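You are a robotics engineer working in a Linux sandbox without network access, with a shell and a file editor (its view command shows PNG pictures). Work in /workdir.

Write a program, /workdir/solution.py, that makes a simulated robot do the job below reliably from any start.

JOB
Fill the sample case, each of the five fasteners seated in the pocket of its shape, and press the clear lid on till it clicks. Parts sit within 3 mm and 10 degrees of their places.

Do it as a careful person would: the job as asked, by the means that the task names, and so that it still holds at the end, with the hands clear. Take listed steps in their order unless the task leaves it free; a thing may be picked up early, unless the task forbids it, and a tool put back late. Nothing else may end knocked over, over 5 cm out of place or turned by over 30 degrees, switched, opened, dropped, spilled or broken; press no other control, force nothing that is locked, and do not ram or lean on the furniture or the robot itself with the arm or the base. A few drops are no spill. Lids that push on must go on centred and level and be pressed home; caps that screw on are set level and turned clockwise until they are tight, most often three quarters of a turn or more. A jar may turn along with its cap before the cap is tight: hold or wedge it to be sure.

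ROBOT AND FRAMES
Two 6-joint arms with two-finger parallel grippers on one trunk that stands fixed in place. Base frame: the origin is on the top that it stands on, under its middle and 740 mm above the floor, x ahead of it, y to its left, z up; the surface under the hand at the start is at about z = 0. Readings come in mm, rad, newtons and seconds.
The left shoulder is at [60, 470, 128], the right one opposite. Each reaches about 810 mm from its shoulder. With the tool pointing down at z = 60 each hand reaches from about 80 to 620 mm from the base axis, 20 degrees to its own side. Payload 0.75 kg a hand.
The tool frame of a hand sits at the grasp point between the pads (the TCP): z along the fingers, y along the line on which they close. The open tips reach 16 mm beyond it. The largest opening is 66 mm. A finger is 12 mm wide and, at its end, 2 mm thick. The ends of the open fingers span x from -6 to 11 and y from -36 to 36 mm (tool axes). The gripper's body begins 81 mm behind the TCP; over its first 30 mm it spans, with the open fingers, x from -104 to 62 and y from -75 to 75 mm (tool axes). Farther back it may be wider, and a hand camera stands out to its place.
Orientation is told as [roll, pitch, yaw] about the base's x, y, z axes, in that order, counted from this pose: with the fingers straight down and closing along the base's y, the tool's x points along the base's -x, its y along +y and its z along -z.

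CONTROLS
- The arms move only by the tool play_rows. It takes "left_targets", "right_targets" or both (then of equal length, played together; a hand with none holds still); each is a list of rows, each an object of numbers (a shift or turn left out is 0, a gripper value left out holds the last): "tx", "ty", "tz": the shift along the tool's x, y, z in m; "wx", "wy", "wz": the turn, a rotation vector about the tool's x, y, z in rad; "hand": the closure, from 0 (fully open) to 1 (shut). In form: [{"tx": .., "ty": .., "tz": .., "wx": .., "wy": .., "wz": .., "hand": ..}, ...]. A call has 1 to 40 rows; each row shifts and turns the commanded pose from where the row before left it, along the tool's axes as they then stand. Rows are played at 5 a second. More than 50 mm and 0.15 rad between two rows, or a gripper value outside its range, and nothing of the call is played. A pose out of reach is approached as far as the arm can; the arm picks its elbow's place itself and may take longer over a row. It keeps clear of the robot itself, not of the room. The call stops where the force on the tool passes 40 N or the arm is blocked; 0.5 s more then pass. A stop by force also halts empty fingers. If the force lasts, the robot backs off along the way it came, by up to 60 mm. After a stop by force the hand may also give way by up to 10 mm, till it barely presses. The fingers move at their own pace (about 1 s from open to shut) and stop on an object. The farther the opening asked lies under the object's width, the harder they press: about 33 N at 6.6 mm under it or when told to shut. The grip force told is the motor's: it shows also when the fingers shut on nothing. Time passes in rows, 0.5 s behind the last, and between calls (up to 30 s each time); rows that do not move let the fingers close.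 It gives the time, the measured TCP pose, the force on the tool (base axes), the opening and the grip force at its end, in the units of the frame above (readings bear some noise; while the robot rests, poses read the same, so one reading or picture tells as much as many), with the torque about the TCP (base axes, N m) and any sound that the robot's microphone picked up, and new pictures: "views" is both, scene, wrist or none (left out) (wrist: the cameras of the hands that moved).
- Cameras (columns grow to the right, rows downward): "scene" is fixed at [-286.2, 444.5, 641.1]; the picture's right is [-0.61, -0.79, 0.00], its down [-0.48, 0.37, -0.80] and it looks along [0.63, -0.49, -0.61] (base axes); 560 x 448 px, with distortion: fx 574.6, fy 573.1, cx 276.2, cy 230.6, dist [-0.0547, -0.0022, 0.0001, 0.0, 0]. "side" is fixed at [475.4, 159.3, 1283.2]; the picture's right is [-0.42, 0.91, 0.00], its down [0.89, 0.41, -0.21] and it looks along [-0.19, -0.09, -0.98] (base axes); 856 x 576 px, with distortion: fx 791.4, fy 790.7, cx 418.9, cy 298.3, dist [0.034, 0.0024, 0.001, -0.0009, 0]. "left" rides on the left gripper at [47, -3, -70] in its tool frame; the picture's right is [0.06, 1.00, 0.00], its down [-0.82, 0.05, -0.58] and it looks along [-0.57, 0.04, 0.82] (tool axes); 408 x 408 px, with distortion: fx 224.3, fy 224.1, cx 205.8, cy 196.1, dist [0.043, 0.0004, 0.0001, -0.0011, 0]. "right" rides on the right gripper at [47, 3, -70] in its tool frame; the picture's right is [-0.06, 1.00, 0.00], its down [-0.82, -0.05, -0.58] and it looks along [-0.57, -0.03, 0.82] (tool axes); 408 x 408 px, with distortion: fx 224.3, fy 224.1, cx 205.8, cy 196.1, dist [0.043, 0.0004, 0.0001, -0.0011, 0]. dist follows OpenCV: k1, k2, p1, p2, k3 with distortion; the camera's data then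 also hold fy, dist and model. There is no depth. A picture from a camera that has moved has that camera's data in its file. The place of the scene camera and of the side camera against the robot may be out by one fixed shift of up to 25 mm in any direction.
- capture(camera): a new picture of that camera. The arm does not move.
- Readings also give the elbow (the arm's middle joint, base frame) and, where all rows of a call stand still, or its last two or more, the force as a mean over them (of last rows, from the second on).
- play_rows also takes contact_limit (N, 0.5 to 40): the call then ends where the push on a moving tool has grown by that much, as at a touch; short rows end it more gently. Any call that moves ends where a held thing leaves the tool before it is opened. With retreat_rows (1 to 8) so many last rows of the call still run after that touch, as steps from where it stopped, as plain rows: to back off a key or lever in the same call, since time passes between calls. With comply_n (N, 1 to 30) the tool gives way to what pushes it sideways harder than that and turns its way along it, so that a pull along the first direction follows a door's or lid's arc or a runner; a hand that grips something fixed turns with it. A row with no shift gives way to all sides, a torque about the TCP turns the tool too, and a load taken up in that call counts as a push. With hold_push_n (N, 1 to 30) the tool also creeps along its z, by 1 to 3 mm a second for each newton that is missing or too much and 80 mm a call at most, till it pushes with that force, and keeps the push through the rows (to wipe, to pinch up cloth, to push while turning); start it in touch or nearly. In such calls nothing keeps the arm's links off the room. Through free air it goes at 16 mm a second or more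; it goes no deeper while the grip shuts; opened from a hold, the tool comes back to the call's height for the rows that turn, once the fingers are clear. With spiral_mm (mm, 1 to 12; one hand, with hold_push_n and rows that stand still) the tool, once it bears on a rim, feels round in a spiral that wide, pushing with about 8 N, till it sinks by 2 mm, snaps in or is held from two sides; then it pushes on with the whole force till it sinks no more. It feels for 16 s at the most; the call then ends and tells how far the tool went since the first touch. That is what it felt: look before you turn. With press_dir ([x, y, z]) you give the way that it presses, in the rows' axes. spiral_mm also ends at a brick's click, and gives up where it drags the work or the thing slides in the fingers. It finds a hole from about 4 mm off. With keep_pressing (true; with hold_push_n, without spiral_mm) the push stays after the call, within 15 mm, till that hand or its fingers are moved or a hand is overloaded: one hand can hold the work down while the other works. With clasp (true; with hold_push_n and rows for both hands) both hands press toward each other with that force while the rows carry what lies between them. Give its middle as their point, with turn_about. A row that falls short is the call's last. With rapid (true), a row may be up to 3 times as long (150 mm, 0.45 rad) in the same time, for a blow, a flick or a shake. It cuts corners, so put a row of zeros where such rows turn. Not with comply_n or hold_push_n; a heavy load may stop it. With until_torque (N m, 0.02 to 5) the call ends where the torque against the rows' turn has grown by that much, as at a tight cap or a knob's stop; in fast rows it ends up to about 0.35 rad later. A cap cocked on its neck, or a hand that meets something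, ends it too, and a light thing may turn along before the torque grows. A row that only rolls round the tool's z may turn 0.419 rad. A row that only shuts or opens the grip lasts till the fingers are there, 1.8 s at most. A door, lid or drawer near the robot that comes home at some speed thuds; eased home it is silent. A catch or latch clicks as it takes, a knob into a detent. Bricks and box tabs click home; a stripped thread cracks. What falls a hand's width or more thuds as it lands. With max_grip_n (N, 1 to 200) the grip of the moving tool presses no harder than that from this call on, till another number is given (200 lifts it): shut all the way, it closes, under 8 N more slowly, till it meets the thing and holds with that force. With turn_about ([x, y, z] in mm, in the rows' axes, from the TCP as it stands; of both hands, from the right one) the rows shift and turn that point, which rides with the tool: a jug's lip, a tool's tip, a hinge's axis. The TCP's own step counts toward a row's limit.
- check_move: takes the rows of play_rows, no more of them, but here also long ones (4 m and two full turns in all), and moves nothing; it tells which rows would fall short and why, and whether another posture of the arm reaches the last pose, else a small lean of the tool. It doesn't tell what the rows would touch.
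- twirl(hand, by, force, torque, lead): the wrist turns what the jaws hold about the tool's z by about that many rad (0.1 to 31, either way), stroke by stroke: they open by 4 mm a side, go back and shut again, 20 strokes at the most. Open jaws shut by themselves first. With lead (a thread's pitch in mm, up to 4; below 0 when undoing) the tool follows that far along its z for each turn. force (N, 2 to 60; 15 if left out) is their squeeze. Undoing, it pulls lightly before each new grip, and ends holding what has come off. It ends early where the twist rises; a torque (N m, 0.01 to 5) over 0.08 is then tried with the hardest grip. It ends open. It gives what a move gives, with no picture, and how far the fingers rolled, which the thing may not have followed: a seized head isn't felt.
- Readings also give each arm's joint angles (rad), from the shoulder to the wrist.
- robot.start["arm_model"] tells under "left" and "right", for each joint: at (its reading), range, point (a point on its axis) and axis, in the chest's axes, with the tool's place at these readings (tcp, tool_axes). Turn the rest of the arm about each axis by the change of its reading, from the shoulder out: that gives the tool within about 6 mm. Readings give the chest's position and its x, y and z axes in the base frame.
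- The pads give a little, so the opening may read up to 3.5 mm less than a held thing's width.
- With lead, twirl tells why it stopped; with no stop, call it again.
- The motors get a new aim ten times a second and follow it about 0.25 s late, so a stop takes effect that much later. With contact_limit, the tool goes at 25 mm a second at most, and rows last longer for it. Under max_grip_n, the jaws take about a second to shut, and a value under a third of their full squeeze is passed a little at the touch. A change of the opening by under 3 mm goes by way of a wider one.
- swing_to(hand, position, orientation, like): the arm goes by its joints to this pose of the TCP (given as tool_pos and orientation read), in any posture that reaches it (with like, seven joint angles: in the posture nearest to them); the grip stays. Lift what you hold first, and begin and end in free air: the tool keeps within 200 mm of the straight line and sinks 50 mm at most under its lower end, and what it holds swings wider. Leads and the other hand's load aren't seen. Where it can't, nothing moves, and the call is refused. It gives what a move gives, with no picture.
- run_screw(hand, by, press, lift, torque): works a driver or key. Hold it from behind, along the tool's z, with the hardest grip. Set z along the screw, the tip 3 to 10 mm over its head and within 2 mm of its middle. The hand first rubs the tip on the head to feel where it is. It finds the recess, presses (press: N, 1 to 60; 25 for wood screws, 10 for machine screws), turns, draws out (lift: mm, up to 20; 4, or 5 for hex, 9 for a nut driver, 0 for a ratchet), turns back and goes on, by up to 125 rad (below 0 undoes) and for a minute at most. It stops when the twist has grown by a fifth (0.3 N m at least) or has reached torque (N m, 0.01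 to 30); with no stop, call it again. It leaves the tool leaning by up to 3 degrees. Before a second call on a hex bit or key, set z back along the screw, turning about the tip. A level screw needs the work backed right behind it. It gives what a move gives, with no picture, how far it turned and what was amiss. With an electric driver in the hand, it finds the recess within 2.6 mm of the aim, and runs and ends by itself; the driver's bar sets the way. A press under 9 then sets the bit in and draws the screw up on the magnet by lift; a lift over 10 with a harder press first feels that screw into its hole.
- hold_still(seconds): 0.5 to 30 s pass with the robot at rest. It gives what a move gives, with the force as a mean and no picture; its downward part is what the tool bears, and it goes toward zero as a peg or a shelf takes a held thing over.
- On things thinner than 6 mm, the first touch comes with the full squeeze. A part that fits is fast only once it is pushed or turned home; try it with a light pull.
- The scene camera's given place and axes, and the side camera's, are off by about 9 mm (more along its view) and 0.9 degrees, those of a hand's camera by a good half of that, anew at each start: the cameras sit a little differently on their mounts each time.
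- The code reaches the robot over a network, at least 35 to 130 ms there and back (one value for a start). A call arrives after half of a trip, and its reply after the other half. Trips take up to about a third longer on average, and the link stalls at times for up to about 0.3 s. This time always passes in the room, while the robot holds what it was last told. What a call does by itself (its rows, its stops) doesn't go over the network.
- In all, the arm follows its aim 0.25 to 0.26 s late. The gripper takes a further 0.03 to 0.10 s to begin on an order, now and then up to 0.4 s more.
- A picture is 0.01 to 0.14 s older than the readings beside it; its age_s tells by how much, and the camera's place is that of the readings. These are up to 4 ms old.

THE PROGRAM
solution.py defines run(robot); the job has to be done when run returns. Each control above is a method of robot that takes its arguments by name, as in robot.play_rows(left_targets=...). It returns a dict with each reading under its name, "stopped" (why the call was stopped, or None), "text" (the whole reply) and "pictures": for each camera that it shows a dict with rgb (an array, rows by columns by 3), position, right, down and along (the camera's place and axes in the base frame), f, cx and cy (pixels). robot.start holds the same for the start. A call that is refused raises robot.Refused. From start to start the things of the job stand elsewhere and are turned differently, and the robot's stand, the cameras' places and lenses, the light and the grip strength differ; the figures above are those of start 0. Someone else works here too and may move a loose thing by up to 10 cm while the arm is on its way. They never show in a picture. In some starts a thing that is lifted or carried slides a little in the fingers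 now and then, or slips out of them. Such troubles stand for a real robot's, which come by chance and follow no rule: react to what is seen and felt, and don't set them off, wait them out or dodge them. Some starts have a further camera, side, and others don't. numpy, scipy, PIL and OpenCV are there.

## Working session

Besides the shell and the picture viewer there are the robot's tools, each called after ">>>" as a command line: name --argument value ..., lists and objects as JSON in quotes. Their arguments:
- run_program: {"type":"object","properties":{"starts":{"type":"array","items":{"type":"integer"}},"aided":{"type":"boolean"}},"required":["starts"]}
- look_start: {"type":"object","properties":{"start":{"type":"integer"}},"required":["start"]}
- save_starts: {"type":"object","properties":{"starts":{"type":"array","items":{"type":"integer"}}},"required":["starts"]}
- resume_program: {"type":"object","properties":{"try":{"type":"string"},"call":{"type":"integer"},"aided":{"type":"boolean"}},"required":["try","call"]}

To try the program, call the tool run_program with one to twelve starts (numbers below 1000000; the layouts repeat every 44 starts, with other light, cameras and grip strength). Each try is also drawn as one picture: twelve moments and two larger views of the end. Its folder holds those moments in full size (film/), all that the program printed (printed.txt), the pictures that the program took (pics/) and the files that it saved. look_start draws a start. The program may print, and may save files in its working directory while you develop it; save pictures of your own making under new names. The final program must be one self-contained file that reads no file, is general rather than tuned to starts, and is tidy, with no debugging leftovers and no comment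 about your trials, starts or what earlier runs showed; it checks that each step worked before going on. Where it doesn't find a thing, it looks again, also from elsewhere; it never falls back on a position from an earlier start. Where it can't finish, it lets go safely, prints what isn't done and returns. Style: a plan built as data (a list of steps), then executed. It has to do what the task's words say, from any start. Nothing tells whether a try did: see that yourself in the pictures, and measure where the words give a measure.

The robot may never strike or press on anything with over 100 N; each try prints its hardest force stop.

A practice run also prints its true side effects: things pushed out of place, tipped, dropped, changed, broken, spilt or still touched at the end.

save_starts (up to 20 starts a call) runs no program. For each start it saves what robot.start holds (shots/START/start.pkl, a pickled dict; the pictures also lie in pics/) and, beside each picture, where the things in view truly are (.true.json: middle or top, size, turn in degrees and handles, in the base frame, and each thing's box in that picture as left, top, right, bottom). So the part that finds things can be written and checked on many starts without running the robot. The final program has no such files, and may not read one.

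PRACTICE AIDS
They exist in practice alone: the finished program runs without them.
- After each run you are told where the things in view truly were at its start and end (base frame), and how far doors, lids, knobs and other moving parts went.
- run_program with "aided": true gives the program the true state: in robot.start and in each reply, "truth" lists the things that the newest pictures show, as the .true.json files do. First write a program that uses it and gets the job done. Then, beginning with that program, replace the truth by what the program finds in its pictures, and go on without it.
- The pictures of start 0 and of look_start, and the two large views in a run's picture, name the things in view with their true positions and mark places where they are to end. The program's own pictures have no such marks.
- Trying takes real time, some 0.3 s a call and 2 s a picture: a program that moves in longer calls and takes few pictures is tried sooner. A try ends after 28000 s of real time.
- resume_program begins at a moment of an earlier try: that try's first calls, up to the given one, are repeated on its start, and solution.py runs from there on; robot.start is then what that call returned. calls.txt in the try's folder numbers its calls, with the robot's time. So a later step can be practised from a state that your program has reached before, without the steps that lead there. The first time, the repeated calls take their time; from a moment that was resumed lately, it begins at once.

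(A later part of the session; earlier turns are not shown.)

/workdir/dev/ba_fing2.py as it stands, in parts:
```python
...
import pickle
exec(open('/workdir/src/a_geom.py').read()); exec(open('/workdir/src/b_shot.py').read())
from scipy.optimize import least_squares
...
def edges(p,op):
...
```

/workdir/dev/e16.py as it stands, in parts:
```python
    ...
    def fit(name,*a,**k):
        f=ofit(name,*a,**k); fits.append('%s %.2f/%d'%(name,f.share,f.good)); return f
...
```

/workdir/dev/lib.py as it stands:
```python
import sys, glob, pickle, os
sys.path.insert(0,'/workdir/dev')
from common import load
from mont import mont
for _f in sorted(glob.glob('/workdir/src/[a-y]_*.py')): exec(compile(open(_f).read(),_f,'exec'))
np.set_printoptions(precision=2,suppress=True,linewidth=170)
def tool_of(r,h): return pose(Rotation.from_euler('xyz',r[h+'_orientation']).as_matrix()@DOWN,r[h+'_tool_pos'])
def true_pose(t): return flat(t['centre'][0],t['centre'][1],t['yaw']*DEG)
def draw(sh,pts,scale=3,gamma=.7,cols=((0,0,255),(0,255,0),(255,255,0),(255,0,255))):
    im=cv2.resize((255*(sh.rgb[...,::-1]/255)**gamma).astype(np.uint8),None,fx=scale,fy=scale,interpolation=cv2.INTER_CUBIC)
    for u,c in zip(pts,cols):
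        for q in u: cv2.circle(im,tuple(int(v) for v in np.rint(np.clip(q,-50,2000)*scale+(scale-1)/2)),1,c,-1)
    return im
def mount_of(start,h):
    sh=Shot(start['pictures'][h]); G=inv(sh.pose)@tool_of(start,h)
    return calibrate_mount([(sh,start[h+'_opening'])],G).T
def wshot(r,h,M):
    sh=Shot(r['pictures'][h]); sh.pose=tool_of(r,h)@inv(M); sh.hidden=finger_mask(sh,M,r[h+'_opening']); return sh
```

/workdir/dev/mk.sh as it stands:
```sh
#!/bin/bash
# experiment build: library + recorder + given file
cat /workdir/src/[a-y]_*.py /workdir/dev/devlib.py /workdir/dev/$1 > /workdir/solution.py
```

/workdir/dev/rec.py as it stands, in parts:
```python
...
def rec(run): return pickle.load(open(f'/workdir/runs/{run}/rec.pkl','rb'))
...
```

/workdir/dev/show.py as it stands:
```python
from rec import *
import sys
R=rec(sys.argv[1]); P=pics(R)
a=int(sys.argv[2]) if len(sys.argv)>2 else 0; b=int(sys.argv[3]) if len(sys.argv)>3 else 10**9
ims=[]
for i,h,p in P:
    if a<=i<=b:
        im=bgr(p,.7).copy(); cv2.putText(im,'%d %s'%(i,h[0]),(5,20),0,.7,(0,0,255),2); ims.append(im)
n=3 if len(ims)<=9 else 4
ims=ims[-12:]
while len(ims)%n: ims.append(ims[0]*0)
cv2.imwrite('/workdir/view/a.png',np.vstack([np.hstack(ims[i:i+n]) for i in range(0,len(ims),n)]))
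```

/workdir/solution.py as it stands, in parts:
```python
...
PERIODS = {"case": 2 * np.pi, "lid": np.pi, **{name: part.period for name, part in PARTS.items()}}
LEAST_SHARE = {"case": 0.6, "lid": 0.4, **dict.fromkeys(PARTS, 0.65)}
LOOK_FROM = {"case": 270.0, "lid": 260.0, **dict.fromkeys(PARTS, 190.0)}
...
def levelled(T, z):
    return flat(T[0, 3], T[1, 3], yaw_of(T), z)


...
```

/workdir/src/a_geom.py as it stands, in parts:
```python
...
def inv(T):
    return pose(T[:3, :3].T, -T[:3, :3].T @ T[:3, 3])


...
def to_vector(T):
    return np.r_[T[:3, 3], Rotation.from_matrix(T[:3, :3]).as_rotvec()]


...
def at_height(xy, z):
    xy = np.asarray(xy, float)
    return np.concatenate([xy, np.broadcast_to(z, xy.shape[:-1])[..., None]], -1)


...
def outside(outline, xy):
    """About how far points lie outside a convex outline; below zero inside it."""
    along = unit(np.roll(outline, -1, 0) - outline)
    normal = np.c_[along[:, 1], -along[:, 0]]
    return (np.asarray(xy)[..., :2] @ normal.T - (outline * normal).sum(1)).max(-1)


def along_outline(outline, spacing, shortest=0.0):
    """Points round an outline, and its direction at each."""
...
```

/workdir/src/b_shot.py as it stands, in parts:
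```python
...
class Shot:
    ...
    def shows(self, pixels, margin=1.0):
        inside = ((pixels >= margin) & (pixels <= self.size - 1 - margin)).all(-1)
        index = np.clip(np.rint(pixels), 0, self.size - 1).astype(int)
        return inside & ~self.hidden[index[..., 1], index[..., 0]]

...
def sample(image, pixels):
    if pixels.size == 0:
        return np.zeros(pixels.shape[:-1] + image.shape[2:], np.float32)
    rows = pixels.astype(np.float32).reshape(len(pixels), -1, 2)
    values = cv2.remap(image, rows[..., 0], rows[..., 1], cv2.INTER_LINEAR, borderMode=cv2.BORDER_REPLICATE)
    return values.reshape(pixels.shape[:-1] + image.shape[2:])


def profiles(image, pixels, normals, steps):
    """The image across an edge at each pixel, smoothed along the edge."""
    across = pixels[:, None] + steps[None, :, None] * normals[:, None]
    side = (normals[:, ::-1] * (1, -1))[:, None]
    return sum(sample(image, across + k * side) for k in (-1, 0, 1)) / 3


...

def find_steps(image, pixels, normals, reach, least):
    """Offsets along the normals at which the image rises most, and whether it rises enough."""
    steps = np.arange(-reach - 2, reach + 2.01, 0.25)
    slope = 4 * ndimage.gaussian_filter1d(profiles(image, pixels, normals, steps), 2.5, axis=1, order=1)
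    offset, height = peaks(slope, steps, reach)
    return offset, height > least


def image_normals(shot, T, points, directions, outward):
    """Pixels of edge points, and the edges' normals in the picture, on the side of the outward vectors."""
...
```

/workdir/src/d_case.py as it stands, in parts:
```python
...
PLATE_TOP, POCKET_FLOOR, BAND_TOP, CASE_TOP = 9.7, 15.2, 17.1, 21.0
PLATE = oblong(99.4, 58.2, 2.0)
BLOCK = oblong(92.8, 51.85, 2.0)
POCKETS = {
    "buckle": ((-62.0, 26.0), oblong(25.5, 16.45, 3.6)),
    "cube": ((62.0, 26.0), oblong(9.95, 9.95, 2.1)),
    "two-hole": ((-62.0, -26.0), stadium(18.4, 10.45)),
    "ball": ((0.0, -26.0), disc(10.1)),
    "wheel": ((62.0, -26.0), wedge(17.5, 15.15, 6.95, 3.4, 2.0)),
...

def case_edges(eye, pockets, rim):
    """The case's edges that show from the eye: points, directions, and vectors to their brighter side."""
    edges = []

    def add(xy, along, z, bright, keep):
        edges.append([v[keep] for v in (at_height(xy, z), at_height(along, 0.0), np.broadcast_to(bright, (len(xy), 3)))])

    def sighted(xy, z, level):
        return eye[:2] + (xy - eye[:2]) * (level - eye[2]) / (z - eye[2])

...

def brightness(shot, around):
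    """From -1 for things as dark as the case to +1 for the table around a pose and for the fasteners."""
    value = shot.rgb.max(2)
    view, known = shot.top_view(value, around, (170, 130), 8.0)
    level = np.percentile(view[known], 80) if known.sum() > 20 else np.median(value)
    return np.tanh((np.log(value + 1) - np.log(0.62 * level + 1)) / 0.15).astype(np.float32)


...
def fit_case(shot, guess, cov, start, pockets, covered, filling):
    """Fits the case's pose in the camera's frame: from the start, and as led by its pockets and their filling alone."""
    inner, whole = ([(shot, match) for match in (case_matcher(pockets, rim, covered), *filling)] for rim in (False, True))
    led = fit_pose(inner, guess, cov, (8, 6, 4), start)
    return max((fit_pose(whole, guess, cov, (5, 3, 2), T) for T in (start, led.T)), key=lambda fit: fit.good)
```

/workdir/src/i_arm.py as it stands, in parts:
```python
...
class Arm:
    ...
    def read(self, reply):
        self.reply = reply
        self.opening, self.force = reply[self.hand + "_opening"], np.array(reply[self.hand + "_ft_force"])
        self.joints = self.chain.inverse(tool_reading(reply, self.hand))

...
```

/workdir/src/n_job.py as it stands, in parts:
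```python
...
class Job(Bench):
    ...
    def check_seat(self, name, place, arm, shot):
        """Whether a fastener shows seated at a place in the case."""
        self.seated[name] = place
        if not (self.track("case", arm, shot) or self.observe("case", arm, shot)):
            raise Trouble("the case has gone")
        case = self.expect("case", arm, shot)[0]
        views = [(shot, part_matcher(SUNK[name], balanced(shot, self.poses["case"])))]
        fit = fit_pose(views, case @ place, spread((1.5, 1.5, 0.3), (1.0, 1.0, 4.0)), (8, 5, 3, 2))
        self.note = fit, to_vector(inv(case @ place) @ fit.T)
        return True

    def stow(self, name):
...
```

View /workdir/view/a.png

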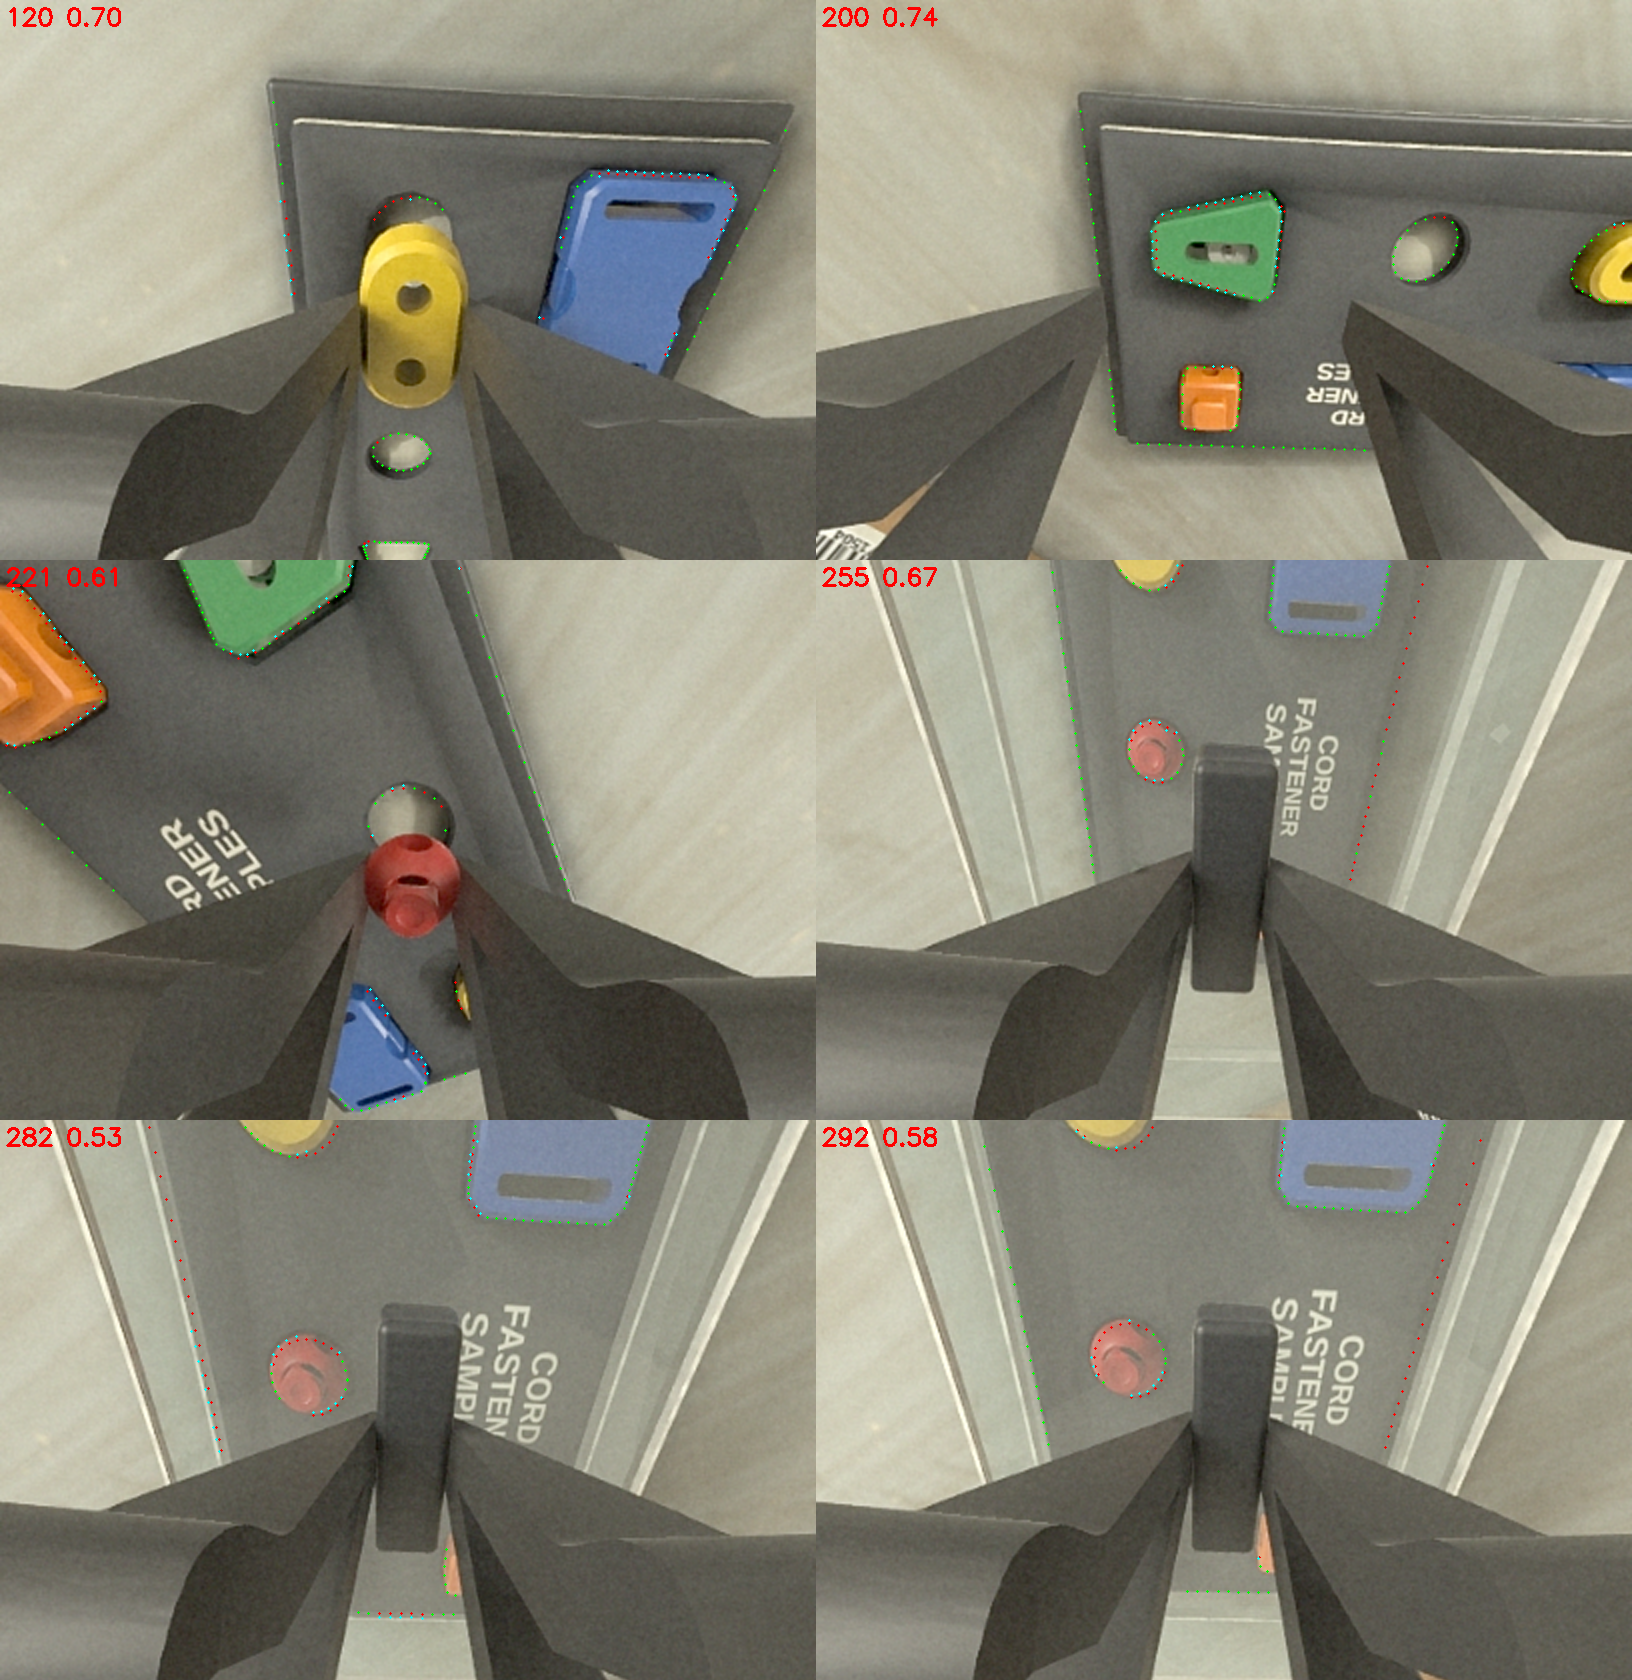

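```bash
cd /workdir/dev; python3 ov.py 023_start2 51,100,152,200,237 seat; python3 - <<'E'
import cv2,numpy as np
im=cv2.imread('/workdir/view/a.png')
L=[im[r*560:(r+1)*560,c*816:(c+1)*816][120:400,250:600] for r in range(3) for c in range(2)]
L=[cv2.resize(l,None,fx=1.5,fy=1.5,interpolation=cv2.INTER_NEAREST) for l in L]
cv2.imwrite('/workdir/view/a.png',np.vstack([np.hstack(L[:3]),np.hstack(L[3:])]))
E
```

```text
(no output)
```

View /workdir/view/a.png

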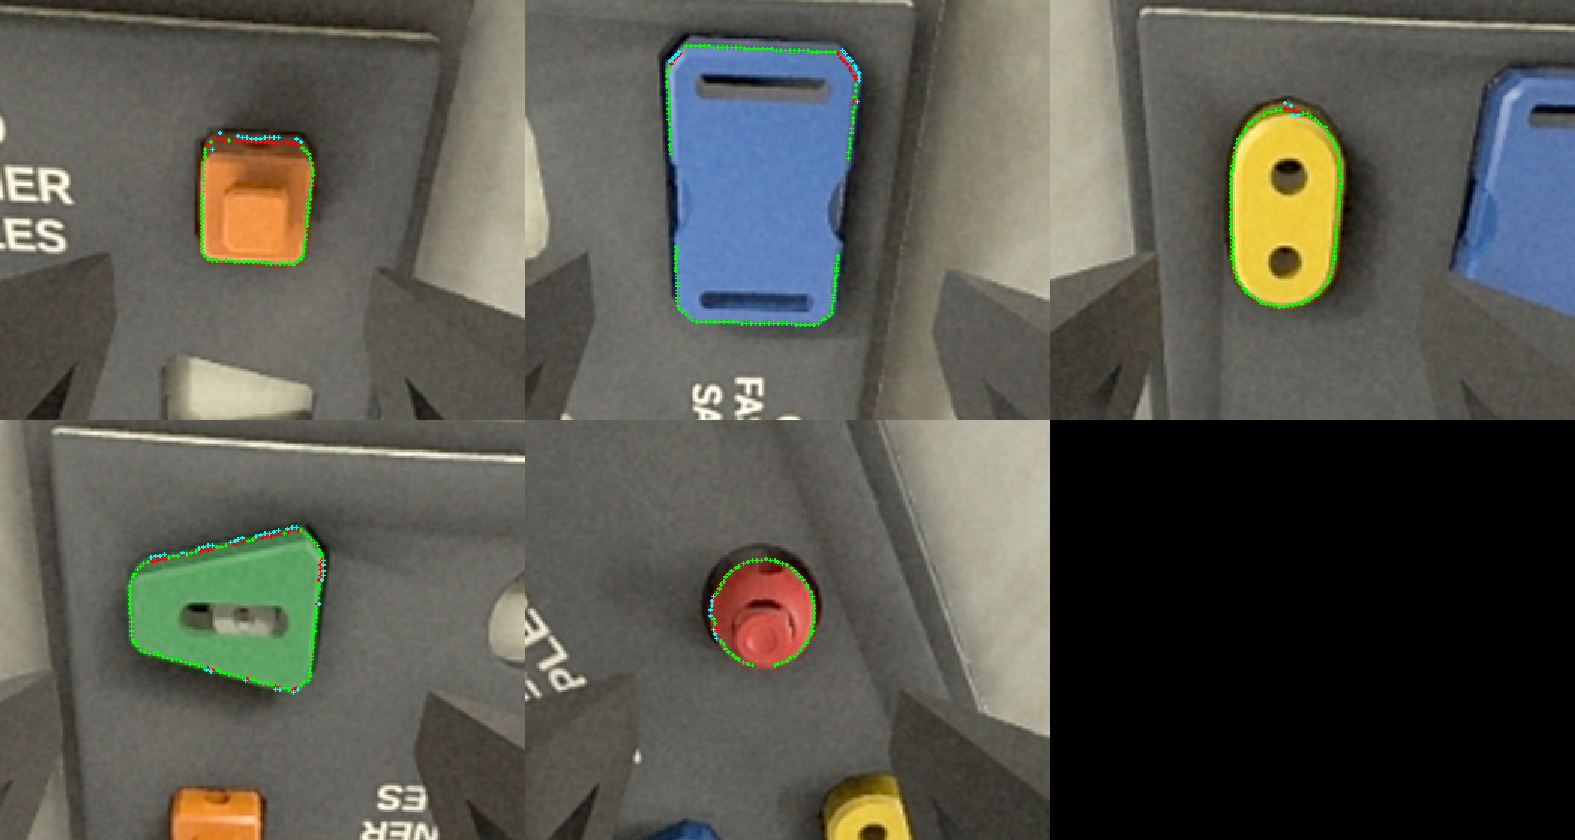

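```bash
cd /workdir; python3 - <<'E'
def sub(f,a,b,n=1):
    s=open(f).read(); assert a in s,(f,a); open(f,'w').write(s.replace(a,b,n))
sub('src/b_shot.py','''def profiles(image, pixels, normals, steps):
    """The image across an edge at each pixel, smoothed along the edge."""
    across = pixels[:, None] + steps[None, :, None] * normals[:, None]
    side = (normals[:, ::-1] * (1, -1))[:, None]
    return sum(sample(image, across + k * side) for k in (-1, 0, 1)) / 3
''','''def profiles(image, pixels, normals, steps, span=1):
    """The image across an edge at each pixel, smoothed along the edge by so many pixels each way."""
    across = pixels[:, None] + steps[None, :, None] * normals[:, None]
    side = (normals[:, ::-1] * (1, -1))[:, None]
    return np.mean([sample(image, across + k * side) for k in range(-span, span + 1)], axis=0)
''')
sub('src/b_shot.py','def find_steps(image, pixels, normals, reach, least):','def find_steps(image, pixels, normals, reach, least, span=1):')
sub('src/b_shot.py','profiles(image, pixels, normals, steps), 2.5','profiles(image, pixels, normals, steps, span), 2.5')
s=open('src/d_case.py').read()
a=s.index('def case_edges'); b=s.index('def brightness')
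s=s[:a]+'''def sighted(eye, xy, z, level):
    """Where the lines from the eye through points at a height meet another level."""
    return eye[:2] + (xy - eye[:2]) * (level - eye[2]) / (z - eye[2])


def edge_set(xy, along, z, bright, keep):
    """Points of an edge, its directions there and vectors to its brighter side."""
    return [v[keep] for v in (at_height(xy, z), at_height(along, 0.0), np.broadcast_to(bright, (len(xy), 3)))]


def pocket_edges(eye, names):
    """The edges of empty pockets that show from the eye."""
    for name in names:
        outline = POCKETS[name][1] + POCKETS[name][0]
        xy, along = along_outline(outline, 2.0)
        inward = at_height(along[:, ::-1] * (-1, 1), 0.0)
        wall_shows = ((eye[:2] - xy) * inward[:, :2]).sum(1) > 0
        yield edge_set(xy, along, BAND_TOP, inward, wall_shows & (outside(outline, sighted(eye, xy, BAND_TOP, CASE_TOP)) < -0.3))
        yield edge_set(xy, along, CASE_TOP, inward, ~wall_shows & (outside(outline, sighted(eye, xy, CASE_TOP, BAND_TOP)) < -0.3))


def border_edges(eye):
    """The edges of the block and of the plate under it that show from the eye."""
    xy, along = along_outline(BLOCK, 4.0, 5.0)
    out = at_height(along[:, ::-1] * (1, -1), 0.0)
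    facing = ((eye[:2] - xy) * out[:, :2]).sum(1) / (eye[2] - BAND_TOP)
    yield edge_set(xy, along, CASE_TOP, out, (facing < 0) & (outside(PLATE, sighted(eye, xy, CASE_TOP, PLATE_TOP)) > 1.0))
    yield edge_set(xy, along, BAND_TOP, (0, 0, -1), facing > 0.3)
    yield edge_set(xy, along, PLATE_TOP, (0, 0, 1), facing > 0.3)
    xy, along = along_outline(PLATE, 4.0, 5.0)
    out = at_height(along[:, ::-1] * (1, -1), 0.0)
    facing = ((eye[:2] - xy) * out[:, :2]).sum(1) > 0
    yield edge_set(xy, along, PLATE_TOP, out, ~facing & (outside(BLOCK, sighted(eye, xy, PLATE_TOP, CASE_TOP)) > 1.0))


def edge_matcher(edges, covered, least, span):
    """Matches the edges that show from an eye; covered marks pixels where other things are in the way."""

    def match(shot, T, reach):
        points, directions, bright = (np.concatenate(v) for v in zip(*edges(inv(T)[:3, 3])))
        pixels, normals = image_normals(shot, T, points, directions, bright)
        seen = shot.shows(pixels + reach * normals, 2) & shot.shows(pixels - reach * normals, 2) & (sample(covered, pixels) == 0)
        points, pixels, normals = points[seen], pixels[seen], normals[seen]
        offset, ok = find_steps(shot.grey, pixels, normals, reach, least, span)
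        return points, normals, pixels + offset[:, None] * normals, ok

    return match


'''+s[b:]
a=s.index('    inner, whole = ')
b=s.index('    led = fit_pose')
s=s[:a]+'''    inner = [(shot, match) for match in filling]
    if pockets:
        inner.append((shot, edge_matcher(lambda eye: pocket_edges(eye, pockets), covered, 3.5, 1)))
    whole = inner + [(shot, edge_matcher(border_edges, covered, 2.0, 3))]
'''+s[b:]
open('src/d_case.py','w').write(s)
sub('src/n_job.py','''        self.seated[name] = place
        if not (self.track''','''        self.seated[name] = place
        if not (self.track''')
sub('src/n_job.py','''        self.note = fit, to_vector(inv(case @ place) @ fit.T)
''','''        self.note = fit, to_vector(inv(case @ place) @ fit.T)
        self.seated[name] = levelled(inv(case) @ fit.T, POCKET_FLOOR)
''')
sub('src/l_bench.py','"case": 0.6,','"case": 0.5,')
E
bash dev/mk.sh e16.py; python3 -c "import solution"
```

```text
(no output)
```

>>> run_program --starts '[2,0]' --aided true

```text
start 2: the program ran to its end; ended at 327 s after 321 calls; force stops 0; side effects: none; picture: runs/024_start2/film.png
truly, at the start (base frame, mm): sample case middle [365.0, 426.0, 11.0], turned -35.0 degrees; two-hole stopper middle [328.0, 185.0, 7.0], turned -67.0 degrees; ball stopper middle [342.0, 68.0, 11.0], turned 161.0 degrees; wheel stopper middle [193.0, 257.0, 7.0], turned -77.0 degrees; strap buckle middle [407.0, 172.0, 7.0], turned 71.0 degrees; cube stopper middle [227.0, 196.0, 11.0], turned -36.0 degrees; case lid middle [195.0, 32.0, 25.0], turned -107.0 degrees; scrap tray middle [335.0, -280.0, 13.0], turned -90.0 degrees; stock carton middle [655.0, 150.0, 50.0], turned -93.0 degrees
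truly, at the end (base frame, mm): sample case middle [367.0, 427.0, 11.0], turned -35.0 degrees; two-hole stopper middle [301.0, 442.0, 22.0], turned -35.0 degrees; ball stopper middle [351.0, 406.0, 26.0], turned 115.0 degrees; wheel stopper middle [402.0, 371.0, 22.0], turned -35.0 degrees; strap buckle middle [331.0, 484.0, 22.0], turned -35.0 degrees; cube stopper middle [432.0, 413.0, 26.0], turned 145.0 degrees; case lid middle [367.0, 427.0, 34.0], turned 145.0 degrees; dispenser foot middle [325.0, -480.0, 49.0], turned -90.0 degrees; scrap tray middle [335.0, -280.0, 13.0], turned -90.0 degrees; leaflet middle [604.0, -480.0, 133.0], turned -90.0 degrees; spool middle [305.0, -650.0, 29.0], turned -90.0 degrees; empty spool middle [415.0, -720.0, 29.0], turned -90.0 degrees; stock carton middle [645.0, 420.0, 60.0], turned -88.0 degrees

start 0: the program ran to its end; ended at 401 s after 362 calls; force stops 0; side effects: sample lid is still touched; picture: runs/024_start0/film.png
truly, at the start (base frame, mm): sample case middle [331.0, 87.0, 11.0], turned -101.0 degrees; two-hole stopper middle [422.0, 258.0, 7.0], turned 169.0 degrees; ball stopper middle [358.0, -152.0, 11.0], turned 45.0 degrees; wheel stopper middle [249.0, 350.0, 7.0], turned -31.0 degrees; strap buckle middle [152.0, 162.0, 7.0], turned -61.0 degrees; cube stopper middle [510.0, 232.0, 11.0], turned 61.0 degrees; case lid middle [481.0, 93.0, 25.0], turned -89.0 degrees; scrap tray middle [335.0, -280.0, 13.0], turned -90.0 degrees; stock carton middle [655.0, 150.0, 50.0], turned -93.0 degrees; stock carton middle [645.0, 420.0, 60.0], turned -88.0 degrees; dispenser foot middle [325.0, -480.0, 49.0], turned -90.0 degrees
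truly, at the end (base frame, mm): sample case middle [333.0, 86.0, 11.0], turned -100.0 degrees; two-hole stopper middle [318.0, 151.0, 22.0], turned 80.0 degrees; ball stopper middle [307.0, 91.0, 24.0], turned 125.0 degrees; wheel stopper middle [296.0, 30.0, 22.0], turned -100.0 degrees; strap buckle middle [369.0, 142.0, 22.0], turned -100.0 degrees; cube stopper middle [347.0, 20.0, 26.0], turned -101.0 degrees; case lid middle [329.0, 109.0, 170.0], turned -83.0 degrees; dispenser foot middle [325.0, -480.0, 49.0], turned -90.0 degrees; leaflet middle [604.0, -480.0, 133.0], turned -90.0 degrees; scrap tray middle [335.0, -280.0, 13.0], turned -90.0 degrees; spool middle [305.0, -650.0, 29.0], turned -90.0 degrees; stock carton middle [655.0, 150.0, 50.0], turned -93.0 degrees; empty spool middle [415.0, -720.0, 29.0], turned -90.0 degrees
```

```bash
cd /workdir; cat runs/024_start2/exp.txt | tail -42; echo; cat runs/024_start0/exp.txt
```

```text
   32 None None [-5.10  1.00 -0.40] ['cube 0.98/63', 'case 0.93/97']
   34 [ 0.73  1.22 24.14  0.22  0.08 -0.03] [ 0.39  0.83 24.09  0.17  0.15  0.19] [ 1.20 -1.20  3.70] ['cube 1.00/65', 'case 0.91/63']
   38 [ 0.70 -0.14 10.31  0.32 -0.19  0.22] [ 0.72 -0.25 10.23  0.28 -0.12  0.26] [ 1.30 -0.60  2.80] ['cube 1.00/64', 'case 0.94/60']
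   57 [ 0.15 -0.49  3.13  0.27 -0.21  0.36] [ 0.18 -0.52  3.02  0.30 -0.22  0.52] [-1.20  0.50 10.40] ['cube 1.00/65', 'case 0.96/54']
cube seat 0.82 [ 0.37 -0.20  0.19  0.12  0.24  0.48] t=68 61
   79 None None [ 6.70  0.00  0.40] ['buckle 0.87/161', 'case 0.96/113']
   81 [-0.04 -1.19 23.89 -0.12  0.32 -0.05] [-0.00 -0.94 23.67 -0.21  0.30  0.07] [ 1.20 -0.10  3.60] ['buckle 0.93/170', 'case 0.91/119']
   85 [ 0.66  0.49 10.84  0.09 -0.17 -0.17] [ 0.62  0.37 10.80  0.01  0.01 -0.17] [ 0.90 -0.70  3.50] ['buckle 0.96/177', 'case 0.84/106']
   104 [ 0.26  0.42  4.57 -0.01 -0.02 -0.23] [ 0.07  0.27  4.62  0.00  0.23 -0.08] [-0.80  0.10  9.70] ['buckle 0.96/179', 'case 0.92/99']
buckle seat 0.88 [ 1.20  0.42 -0.05 -0.03  1.41  0.20] t=120 108
   126 None None [ 6.10 -1.10  1.00] ['two-hole 0.96/90', 'case 0.82/111']
   128 [-0.06  0.96 24.98  0.13  0.38  0.29] [ 0.13  1.10 24.88  0.34  0.58  0.38] [ 1.20 -1.00  2.10] ['two-hole 0.98/93', 'case 0.69/107']
   132 [-0.46 -0.43 10.54  0.21 -0.37  0.08] [-0.36 -0.27 10.59  0.35 -0.29  0.11] [ 2.10 -0.70  2.90] ['two-hole 0.96/90', 'case 0.70/104']
   156 [ 0.03 -0.04  3.03  0.19 -0.37 -0.12] [-0.72 -0.06  2.88  0.35 -0.60 -0.33] [-5.00  0.40 17.50] ['two-hole 0.89/83', 'case 0.78/108']
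two-hole seat 0.97 [-0.52  0.03  0.02  0.08 -0.04  0.67] t=165 160
   178 None None [-5.50  2.00 -1.80] ['wheel 1.00/125', 'case 0.76/101']
   180 [ 0.40 -0.58 24.03 -0.11 -0.22  0.02] [ 0.29 -0.56 23.47 -0.17 -0.47  0.04] [ 1.50 -1.00  3.60] ['wheel 1.00/125', 'case 0.73/65']
   185 [ 0.67 -0.48 10.20 -0.29 -0.06 -0.16] [ 0.50 -0.63 10.23 -0.45 -0.04 -0.15] [ 1.50 -0.30  2.90] ['wheel 1.00/126', 'case 0.79/58']
   199 [-0.38 -0.18  2.92 -0.07  0.08 -0.43] [-0.70 -0.08  2.82 -0.12  0.03 -0.26] [ 0.90  0.10  3.00] ['wheel 0.98/123', 'case 0.84/59']
wheel seat 0.76 [-0.55 -0.36  0.31 -0.28 -0.07 -0.11] t=206 203
   221 None None [ 7.00 -2.40 -0.20] ['ball 0.70/32', 'case 0.62/84']
   223 [ 0.36 -1.39 25.07  0.04 -0.45 -0.03] [ 0.13 -1.64 24.76 -0.14 -0.40 -0.01] [ 1.50  0.20  2.80] ['ball 0.70/32', 'case 0.63/87']
   228 [-0.02  0.91 10.19  0.06  0.21  0.27] [-0.11  0.65 10.15  0.01  0.25  0.27] [ 0.90  0.10  2.80] ['ball 0.70/32', 'case 0.59/73']
   249 [-0.41  0.21  3.01 -0.14  0.43  0.55] [-0.25  0.04  3.06 -0.20  0.47  0.51] [-0.50  0.10 10.50] ['ball 0.70/32', 'case 0.60/67']
ball seat 0.97 [ 0.51 -0.60  0.08  0.03  0.06 -0.20] t=264 253
   272 None None [ 7.50 -2.30 -0.10] ['lid 0.77/149', 'case 0.77/86']
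   274 [-0.16 -0.11 30.85 -0.06 -0.18  0.03] [-0.30 -0.03 30.61 -0.17 -0.23 -0.06] [ 1.30  0.40  2.50] ['lid 0.84/162', 'case 0.84/108']
   279 [ 0.04 -0.23 15.66 -0.23 -0.09 -0.06] [-0.09 -0.28 15.50 -0.19 -0.26 -0.07] [ 1.60  0.20  2.80] ['lid 0.86/167', 'case 0.75/101']
   301 [ 0.17 -0.43  7.33  0.17  0.05 -0.08] [ 0.19 -0.08  6.91  0.28 -0.18  0.06] [ 1.40 -0.40  2.20] ['lid 0.83/161', 'case 0.62/71']
   press [ 0.16 -0.20  6.51  0.28 -0.18 -0.06] [ 1.90  0.00  3.10] []
   press [ 0.15 -0.16  4.70  0.29 -0.18 -0.04] [ 2.10 -1.60  2.20] []
   press [ 0.36  0.30  2.99  0.31 -0.18 -0.26] [ 1.60 -0.70  4.70] []
   press [ 0.45  0.62  2.09  0.31 -0.24 -0.25] [ 3.20  0.10  7.50] []
   press [ 0.70  0.86  1.59  0.43 -0.35 -0.30] [ 1.90 -0.40  8.40] []
   press [ 0.65  0.62  1.58  0.49 -0.35 -0.30] [-0.10 -0.30 13.60] []
   press [ 0.92  0.76  1.49  0.49 -0.47 -0.30] [ 0.20 -0.50 16.40] []
   press [ 1.39  1.02  1.28  0.60 -0.58 -0.29] [-2.90  1.00 21.60] []
   press [ 1.33  1.12  0.48  0.60 -0.58 -0.28] [-0.10  0.00 22.60] ['heard: snap']
   press [ 1.42  1.24  0.38  0.72 -0.69 -0.28] [-2.70  0.10 28.50] []
   press [ 1.55  1.30  0.38  0.72 -0.75 -0.28] [-4.80  0.70 32.40] []

   42 None None [-5.90  6.10 -0.40] ['cube 1.00/74', 'case 0.98/162']
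   44 [-1.22  0.59 24.88 -0.14  0.02 -0.10] [-0.82  0.15 23.89  0.12  0.17  0.05] [ 2.20 -1.60  2.60] ['cube 0.99/75', 'case 0.88/149']
   48 [-0.10  0.86 10.83  0.05  0.06 -0.16] [-0.11  0.71 10.63  0.05  0.08 -0.13] [ 0.70 -0.80  3.00] ['cube 0.99/74', 'case 0.97/122']
   72 [-0.18 -0.31  5.69 -0.16 -0.20 -0.31] [ 0.16 -0.47  5.74 -0.20 -0.15 -0.32] [-1.20  1.40 10.00] ['cube 1.00/76', 'case 0.95/105']
cube seat 0.98 [ 0.78  1.54  0.25 -0.18  0.29 -0.98] t=91 76
buckle trouble 84 the buckle has gone
   109 None None [-5.70  6.00 -1.30] ['buckle 0.98/153', 'case 0.58/49']
   111 [ 1.94 -0.44 23.43 -0.07 -0.05 -0.60] [ 2.33  0.13 23.33 -0.06 -0.23 -0.82] [-0.40 -1.40  3.90] ['buckle 1.00/158', 'case 0.92/100']
   116 [-0.05 -0.59  9.93 -0.22 -0.03  0.09] [ 0.03 -0.49  9.88 -0.63 -0.00  0.09] [ 1.20 -0.90  2.70] ['buckle 1.00/157', 'case 0.90/99']
   129 [-1.03 -0.13  2.91 -0.44  0.04  0.34] [-0.75 -0.18  2.64 -0.57  0.09  0.23] [ 0.10 -0.20  3.80] ['buckle 1.00/157', 'case 0.88/95']
buckle seat 0.98 [-0.57  0.13  0.68  0.14  0.12  0.51] t=153 133
   151 None None [ 5.00 -5.30 -1.70] ['two-hole 0.88/90', 'case 0.80/127']
   153 [-1.14 -1.76 26.04 -0.25  0.17  0.26] [-1.16 -1.63 25.31 -0.40 -0.13  0.51] [ 0.30  0.20  2.90] ['two-hole 0.96/99', 'case 0.70/134']
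   157 [ 0.49 -0.57 10.43 -0.18  0.11 -0.18] [ 0.60 -0.33 10.39 -0.34 -0.04 -0.05] [ 0.40 -0.50  2.40] ['two-hole 0.96/99', 'case 0.67/97']
   190 [-0.21  0.16  2.62 -0.22  0.40  0.34] [-0.40 -0.40  2.38 -0.30  0.28  0.13] [-0.50 -0.30  4.40] ['two-hole 0.98/101', 'case 0.82/107']
two-hole seat 0.81 [-1.45 -0.36  0.05  0.07 -0.26 -1.57] t=214 194
   212 None None [-4.80  8.00 -1.70] ['wheel 0.98/130', 'case 0.72/91']
   214 [-0.97  0.40 21.75  0.27  0.17 -0.19] [-0.94 -0.03 21.35  0.29 -0.06 -0.27] [ 1.10 -1.10  2.00] ['wheel 0.98/129', 'case 0.54/50']
   218 [ 0.44 -1.19 10.06 -0.30  0.07  0.02] [ 0.44 -1.55 10.05 -0.34 -0.03  0.05] [ 0.60 -0.20  2.60] ['wheel 0.99/131', 'case 0.72/49']
   232 [ 0.13 -0.83  3.05 -0.30  0.07  0.18] [-0.51 -0.39  2.22 -0.33 -0.15 -0.06] [-4.50  5.20  0.30] ['wheel 0.94/124', 'case 0.67/47']
wheel seat 0.85 [ 0.14 -0.88  0.43 -0.48  0.16  0.00] t=259 236
ball trouble 254 stopped in row 35 (right hand): the held thing left the tool; the commanded pose is now the measured one
   258 None None [-0.70 -1.60  1.70] ['ball 0.00/0', 'ball 0.00/0']
ball trouble 258 the ball doesn't show in the hand
   261 None None [ 1.20  3.00  3.80] ['ball 0.00/0', 'ball 0.00/0']
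ball trouble 261 the ball doesn't show in the hand
   280 None None [ 6.20 -5.70 -1.00] ['lid 0.90/188', 'case 0.66/89']
   282 [ 0.76 -0.46 31.49 -0.11  0.03  0.19] [ 0.68 -0.35 31.02 -0.11  0.13  0.17] [ 0.20  0.30  1.90] ['lid 0.95/197', 'case 0.59/85']
   286 [-0.82 -0.01 15.50 -0.09  0.15 -0.06] [-0.66  0.10 15.25 -0.16  0.08  0.04] [ 0.70 -0.50  2.00] ['lid 0.97/201', 'case 0.52/74']
   308 [-0.22 -0.06  8.14 -0.63 -0.03  0.10] [-0.14 -0.14  8.15 -0.58 -0.13  0.12] [ 1.20 -0.10  1.70] ['lid 0.92/194', 'case 0.33/48', 'case 0.05/8', 'case 0.03/6']
lid trouble 308 the case has gone
   312 None None [-4.00  1.90 -3.70] ['lid 0.88/184', 'case 0.72/98']
   314 [-0.51 -1.41 31.51 -0.47  0.35 -0.05] [-0.82 -1.38 31.12 -0.43  0.53  0.08] [ 1.30 -1.20  1.90] ['lid 0.96/200', 'case 0.63/94']
   318 [ 0.38  0.71 16.11  0.10 -0.05 -0.00] [ 0.38  0.58 15.69  0.04 -0.03 -0.01] [ 0.40  0.60  1.70] ['lid 0.98/202', 'case 0.34/48', 'case 0.06/10', 'case 0.08/13']
lid trouble 318 the case has gone
   322 None None [ 0.70 -0.50  1.60] ['lid 0.86/179', 'case 0.77/117']
   324 [ 0.64 -0.72 31.42 -0.10 -0.08  0.19] [ 0.42 -0.70 31.11 -0.16  0.11  0.22] [ 0.20 -1.20  1.50] ['lid 0.96/200', 'case 0.59/85']
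   328 [ 0.51 -0.86 16.30 -0.18 -0.21  0.20] [ 0.46 -0.73 16.05 -0.13 -0.21  0.12] [ 1.10 -0.90  1.80] ['lid 0.96/199', 'case 0.53/75']
   358 [-0.58 -0.21  8.28 -0.23 -0.42  0.05] [-0.48 -0.36  8.13 -0.14 -0.62 -0.02] [-1.30  0.40  4.30] ['lid 0.94/197', 'case 0.34/49', 'case 0.03/5', 'case 0.04/6']
lid trouble 358 the case has gone
```

```bash
cd /workdir/dev; python3 show.py 024_start0 237 325; grep -n "" ../runs/024_start0/calls.txt | sed -n 236,262p | cut -c1-200
```

```text
236:236 259.2 s play_rows
237:237 262.4 s play_rows
238:238 262.5 s check_move
239:239 265.1 s play_rows
240:240 265.9 s play_rows
241:241 266.8 s check_move
242:242 272.7 s play_rows
243:243 273.5 s play_rows
244:244 274.8 s play_rows
245:245 275.6 s play_rows
246:246 276.9 s play_rows
247:247 278.2 s play_rows
248:248 279.2 s play_rows
249:249 280.0 s play_rows
250:250 281.4 s play_rows
251:251 282.2 s play_rows
252:252 283.1 s play_rows
253:253 283.3 s check_move
254:254 290.9 s play_rows
255:255 293.1 s play_rows
256:256 293.2 s check_move
257:257 294.7 s play_rows
258:258 295.5 s play_rows
259:259 295.7 s check_move
260:260 296.5 s play_rows
261:261 297.3 s play_rows
262:262 302.4 s play_rows
```

View /workdir/view/a.png

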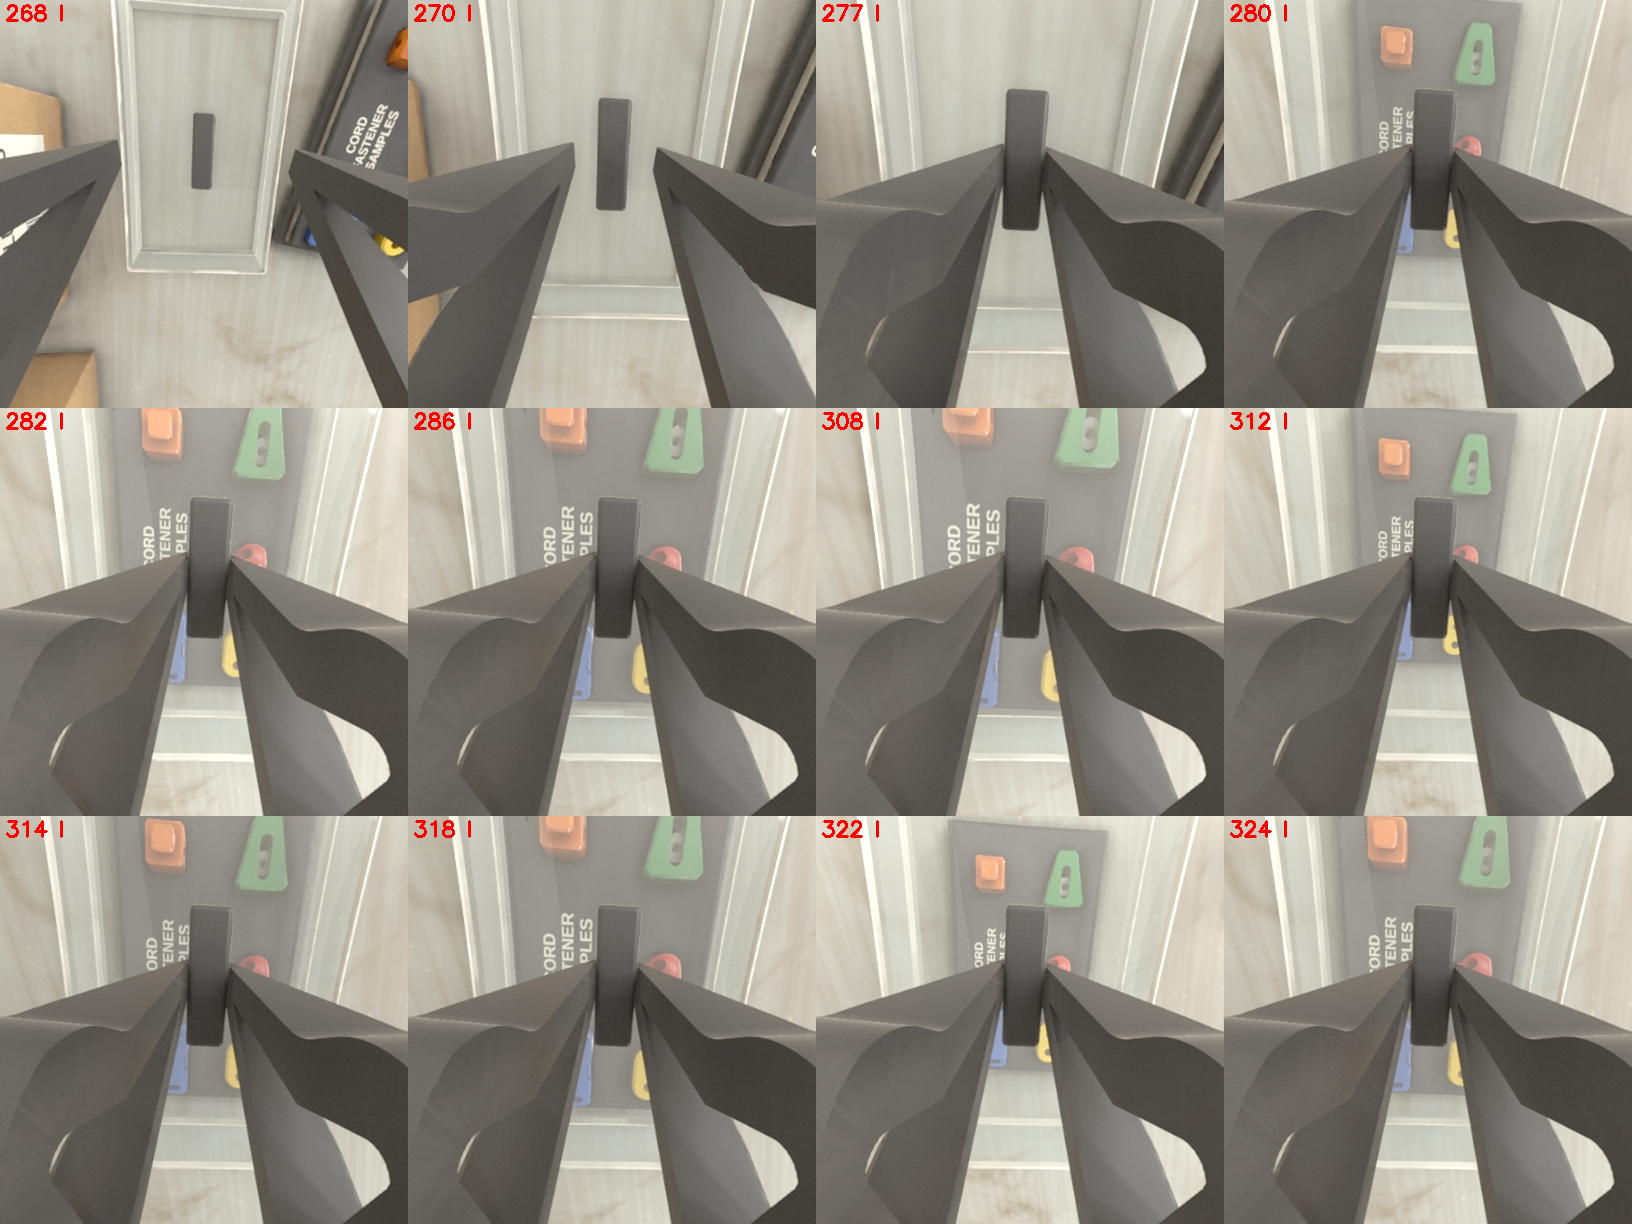

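```bash
cd /workdir/dev; python3 show.py 024_start0 237 266; python3 - <<'E'
from rec import *
R=rec('024_start0')
for i in range(244,256):
    n,kw,r=R['log'][i]
    if n=='play_rows': print(i+1,len(kw.get('right_targets',[])),r['right_tool_pos'],r['right_orientation'],r['right_opening'],r['right_finger_force'],r['right_ft_force'],[l for l in r['text'].split('\n') if not l.startswith(('left','right','chest','time'))])
E
```

```text
245 1 [353.8, -147.2, 47.9] [0.002, 0.365, 2.693] 36.0 0.1 [0.9, 0.4, 3.3] []
246 3 [353.1, -146.4, 27.1] [0.016, 0.37, 2.7] 36.0 0.1 [-1.9, -3.4, 1.5] []
247 3 [353.0, -146.3, 24.8] [0.016, 0.369, 2.7] 36.0 0.2 [0.3, 0.9, 2.7] []
248 2 [353.0, -146.1, 23.2] [0.016, 0.369, 2.698] 36.0 0.0 [-0.1, 0.0, 1.5] []
249 1 [353.2, -145.7, 22.2] [0.016, 0.369, 2.698] 36.0 0.1 [-0.8, -0.2, 3.6] []
250 2 [353.4, -145.2, 21.9] [0.011, 0.375, 2.694] 17.2 33.1 [0.0, -0.1, 5.9] []
251 1 [353.4, -145.2, 21.8] [0.011, 0.375, 2.694] 17.2 33.2 [-0.2, 0.7, 6.4] []
252 1 [353.4, -145.2, 21.8] [0.011, 0.375, 2.694] 17.2 33.1 [-0.7, -0.1, 6.2] []
254 36 [328.9, 56.3, 97.8] [0.183, 0.244, -1.326] 0.0 25.9 [4.9, 10.3, 1.7] ['heard: thud', 'stopped in row 35 (right hand): the held thing left the tool; the commanded pose is now the measured one']
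255 8 [330.1, 54.5, 156.3] [0.181, 0.234, -1.334] 0.0 25.8 [-0.9, -0.8, -4.9] []
```

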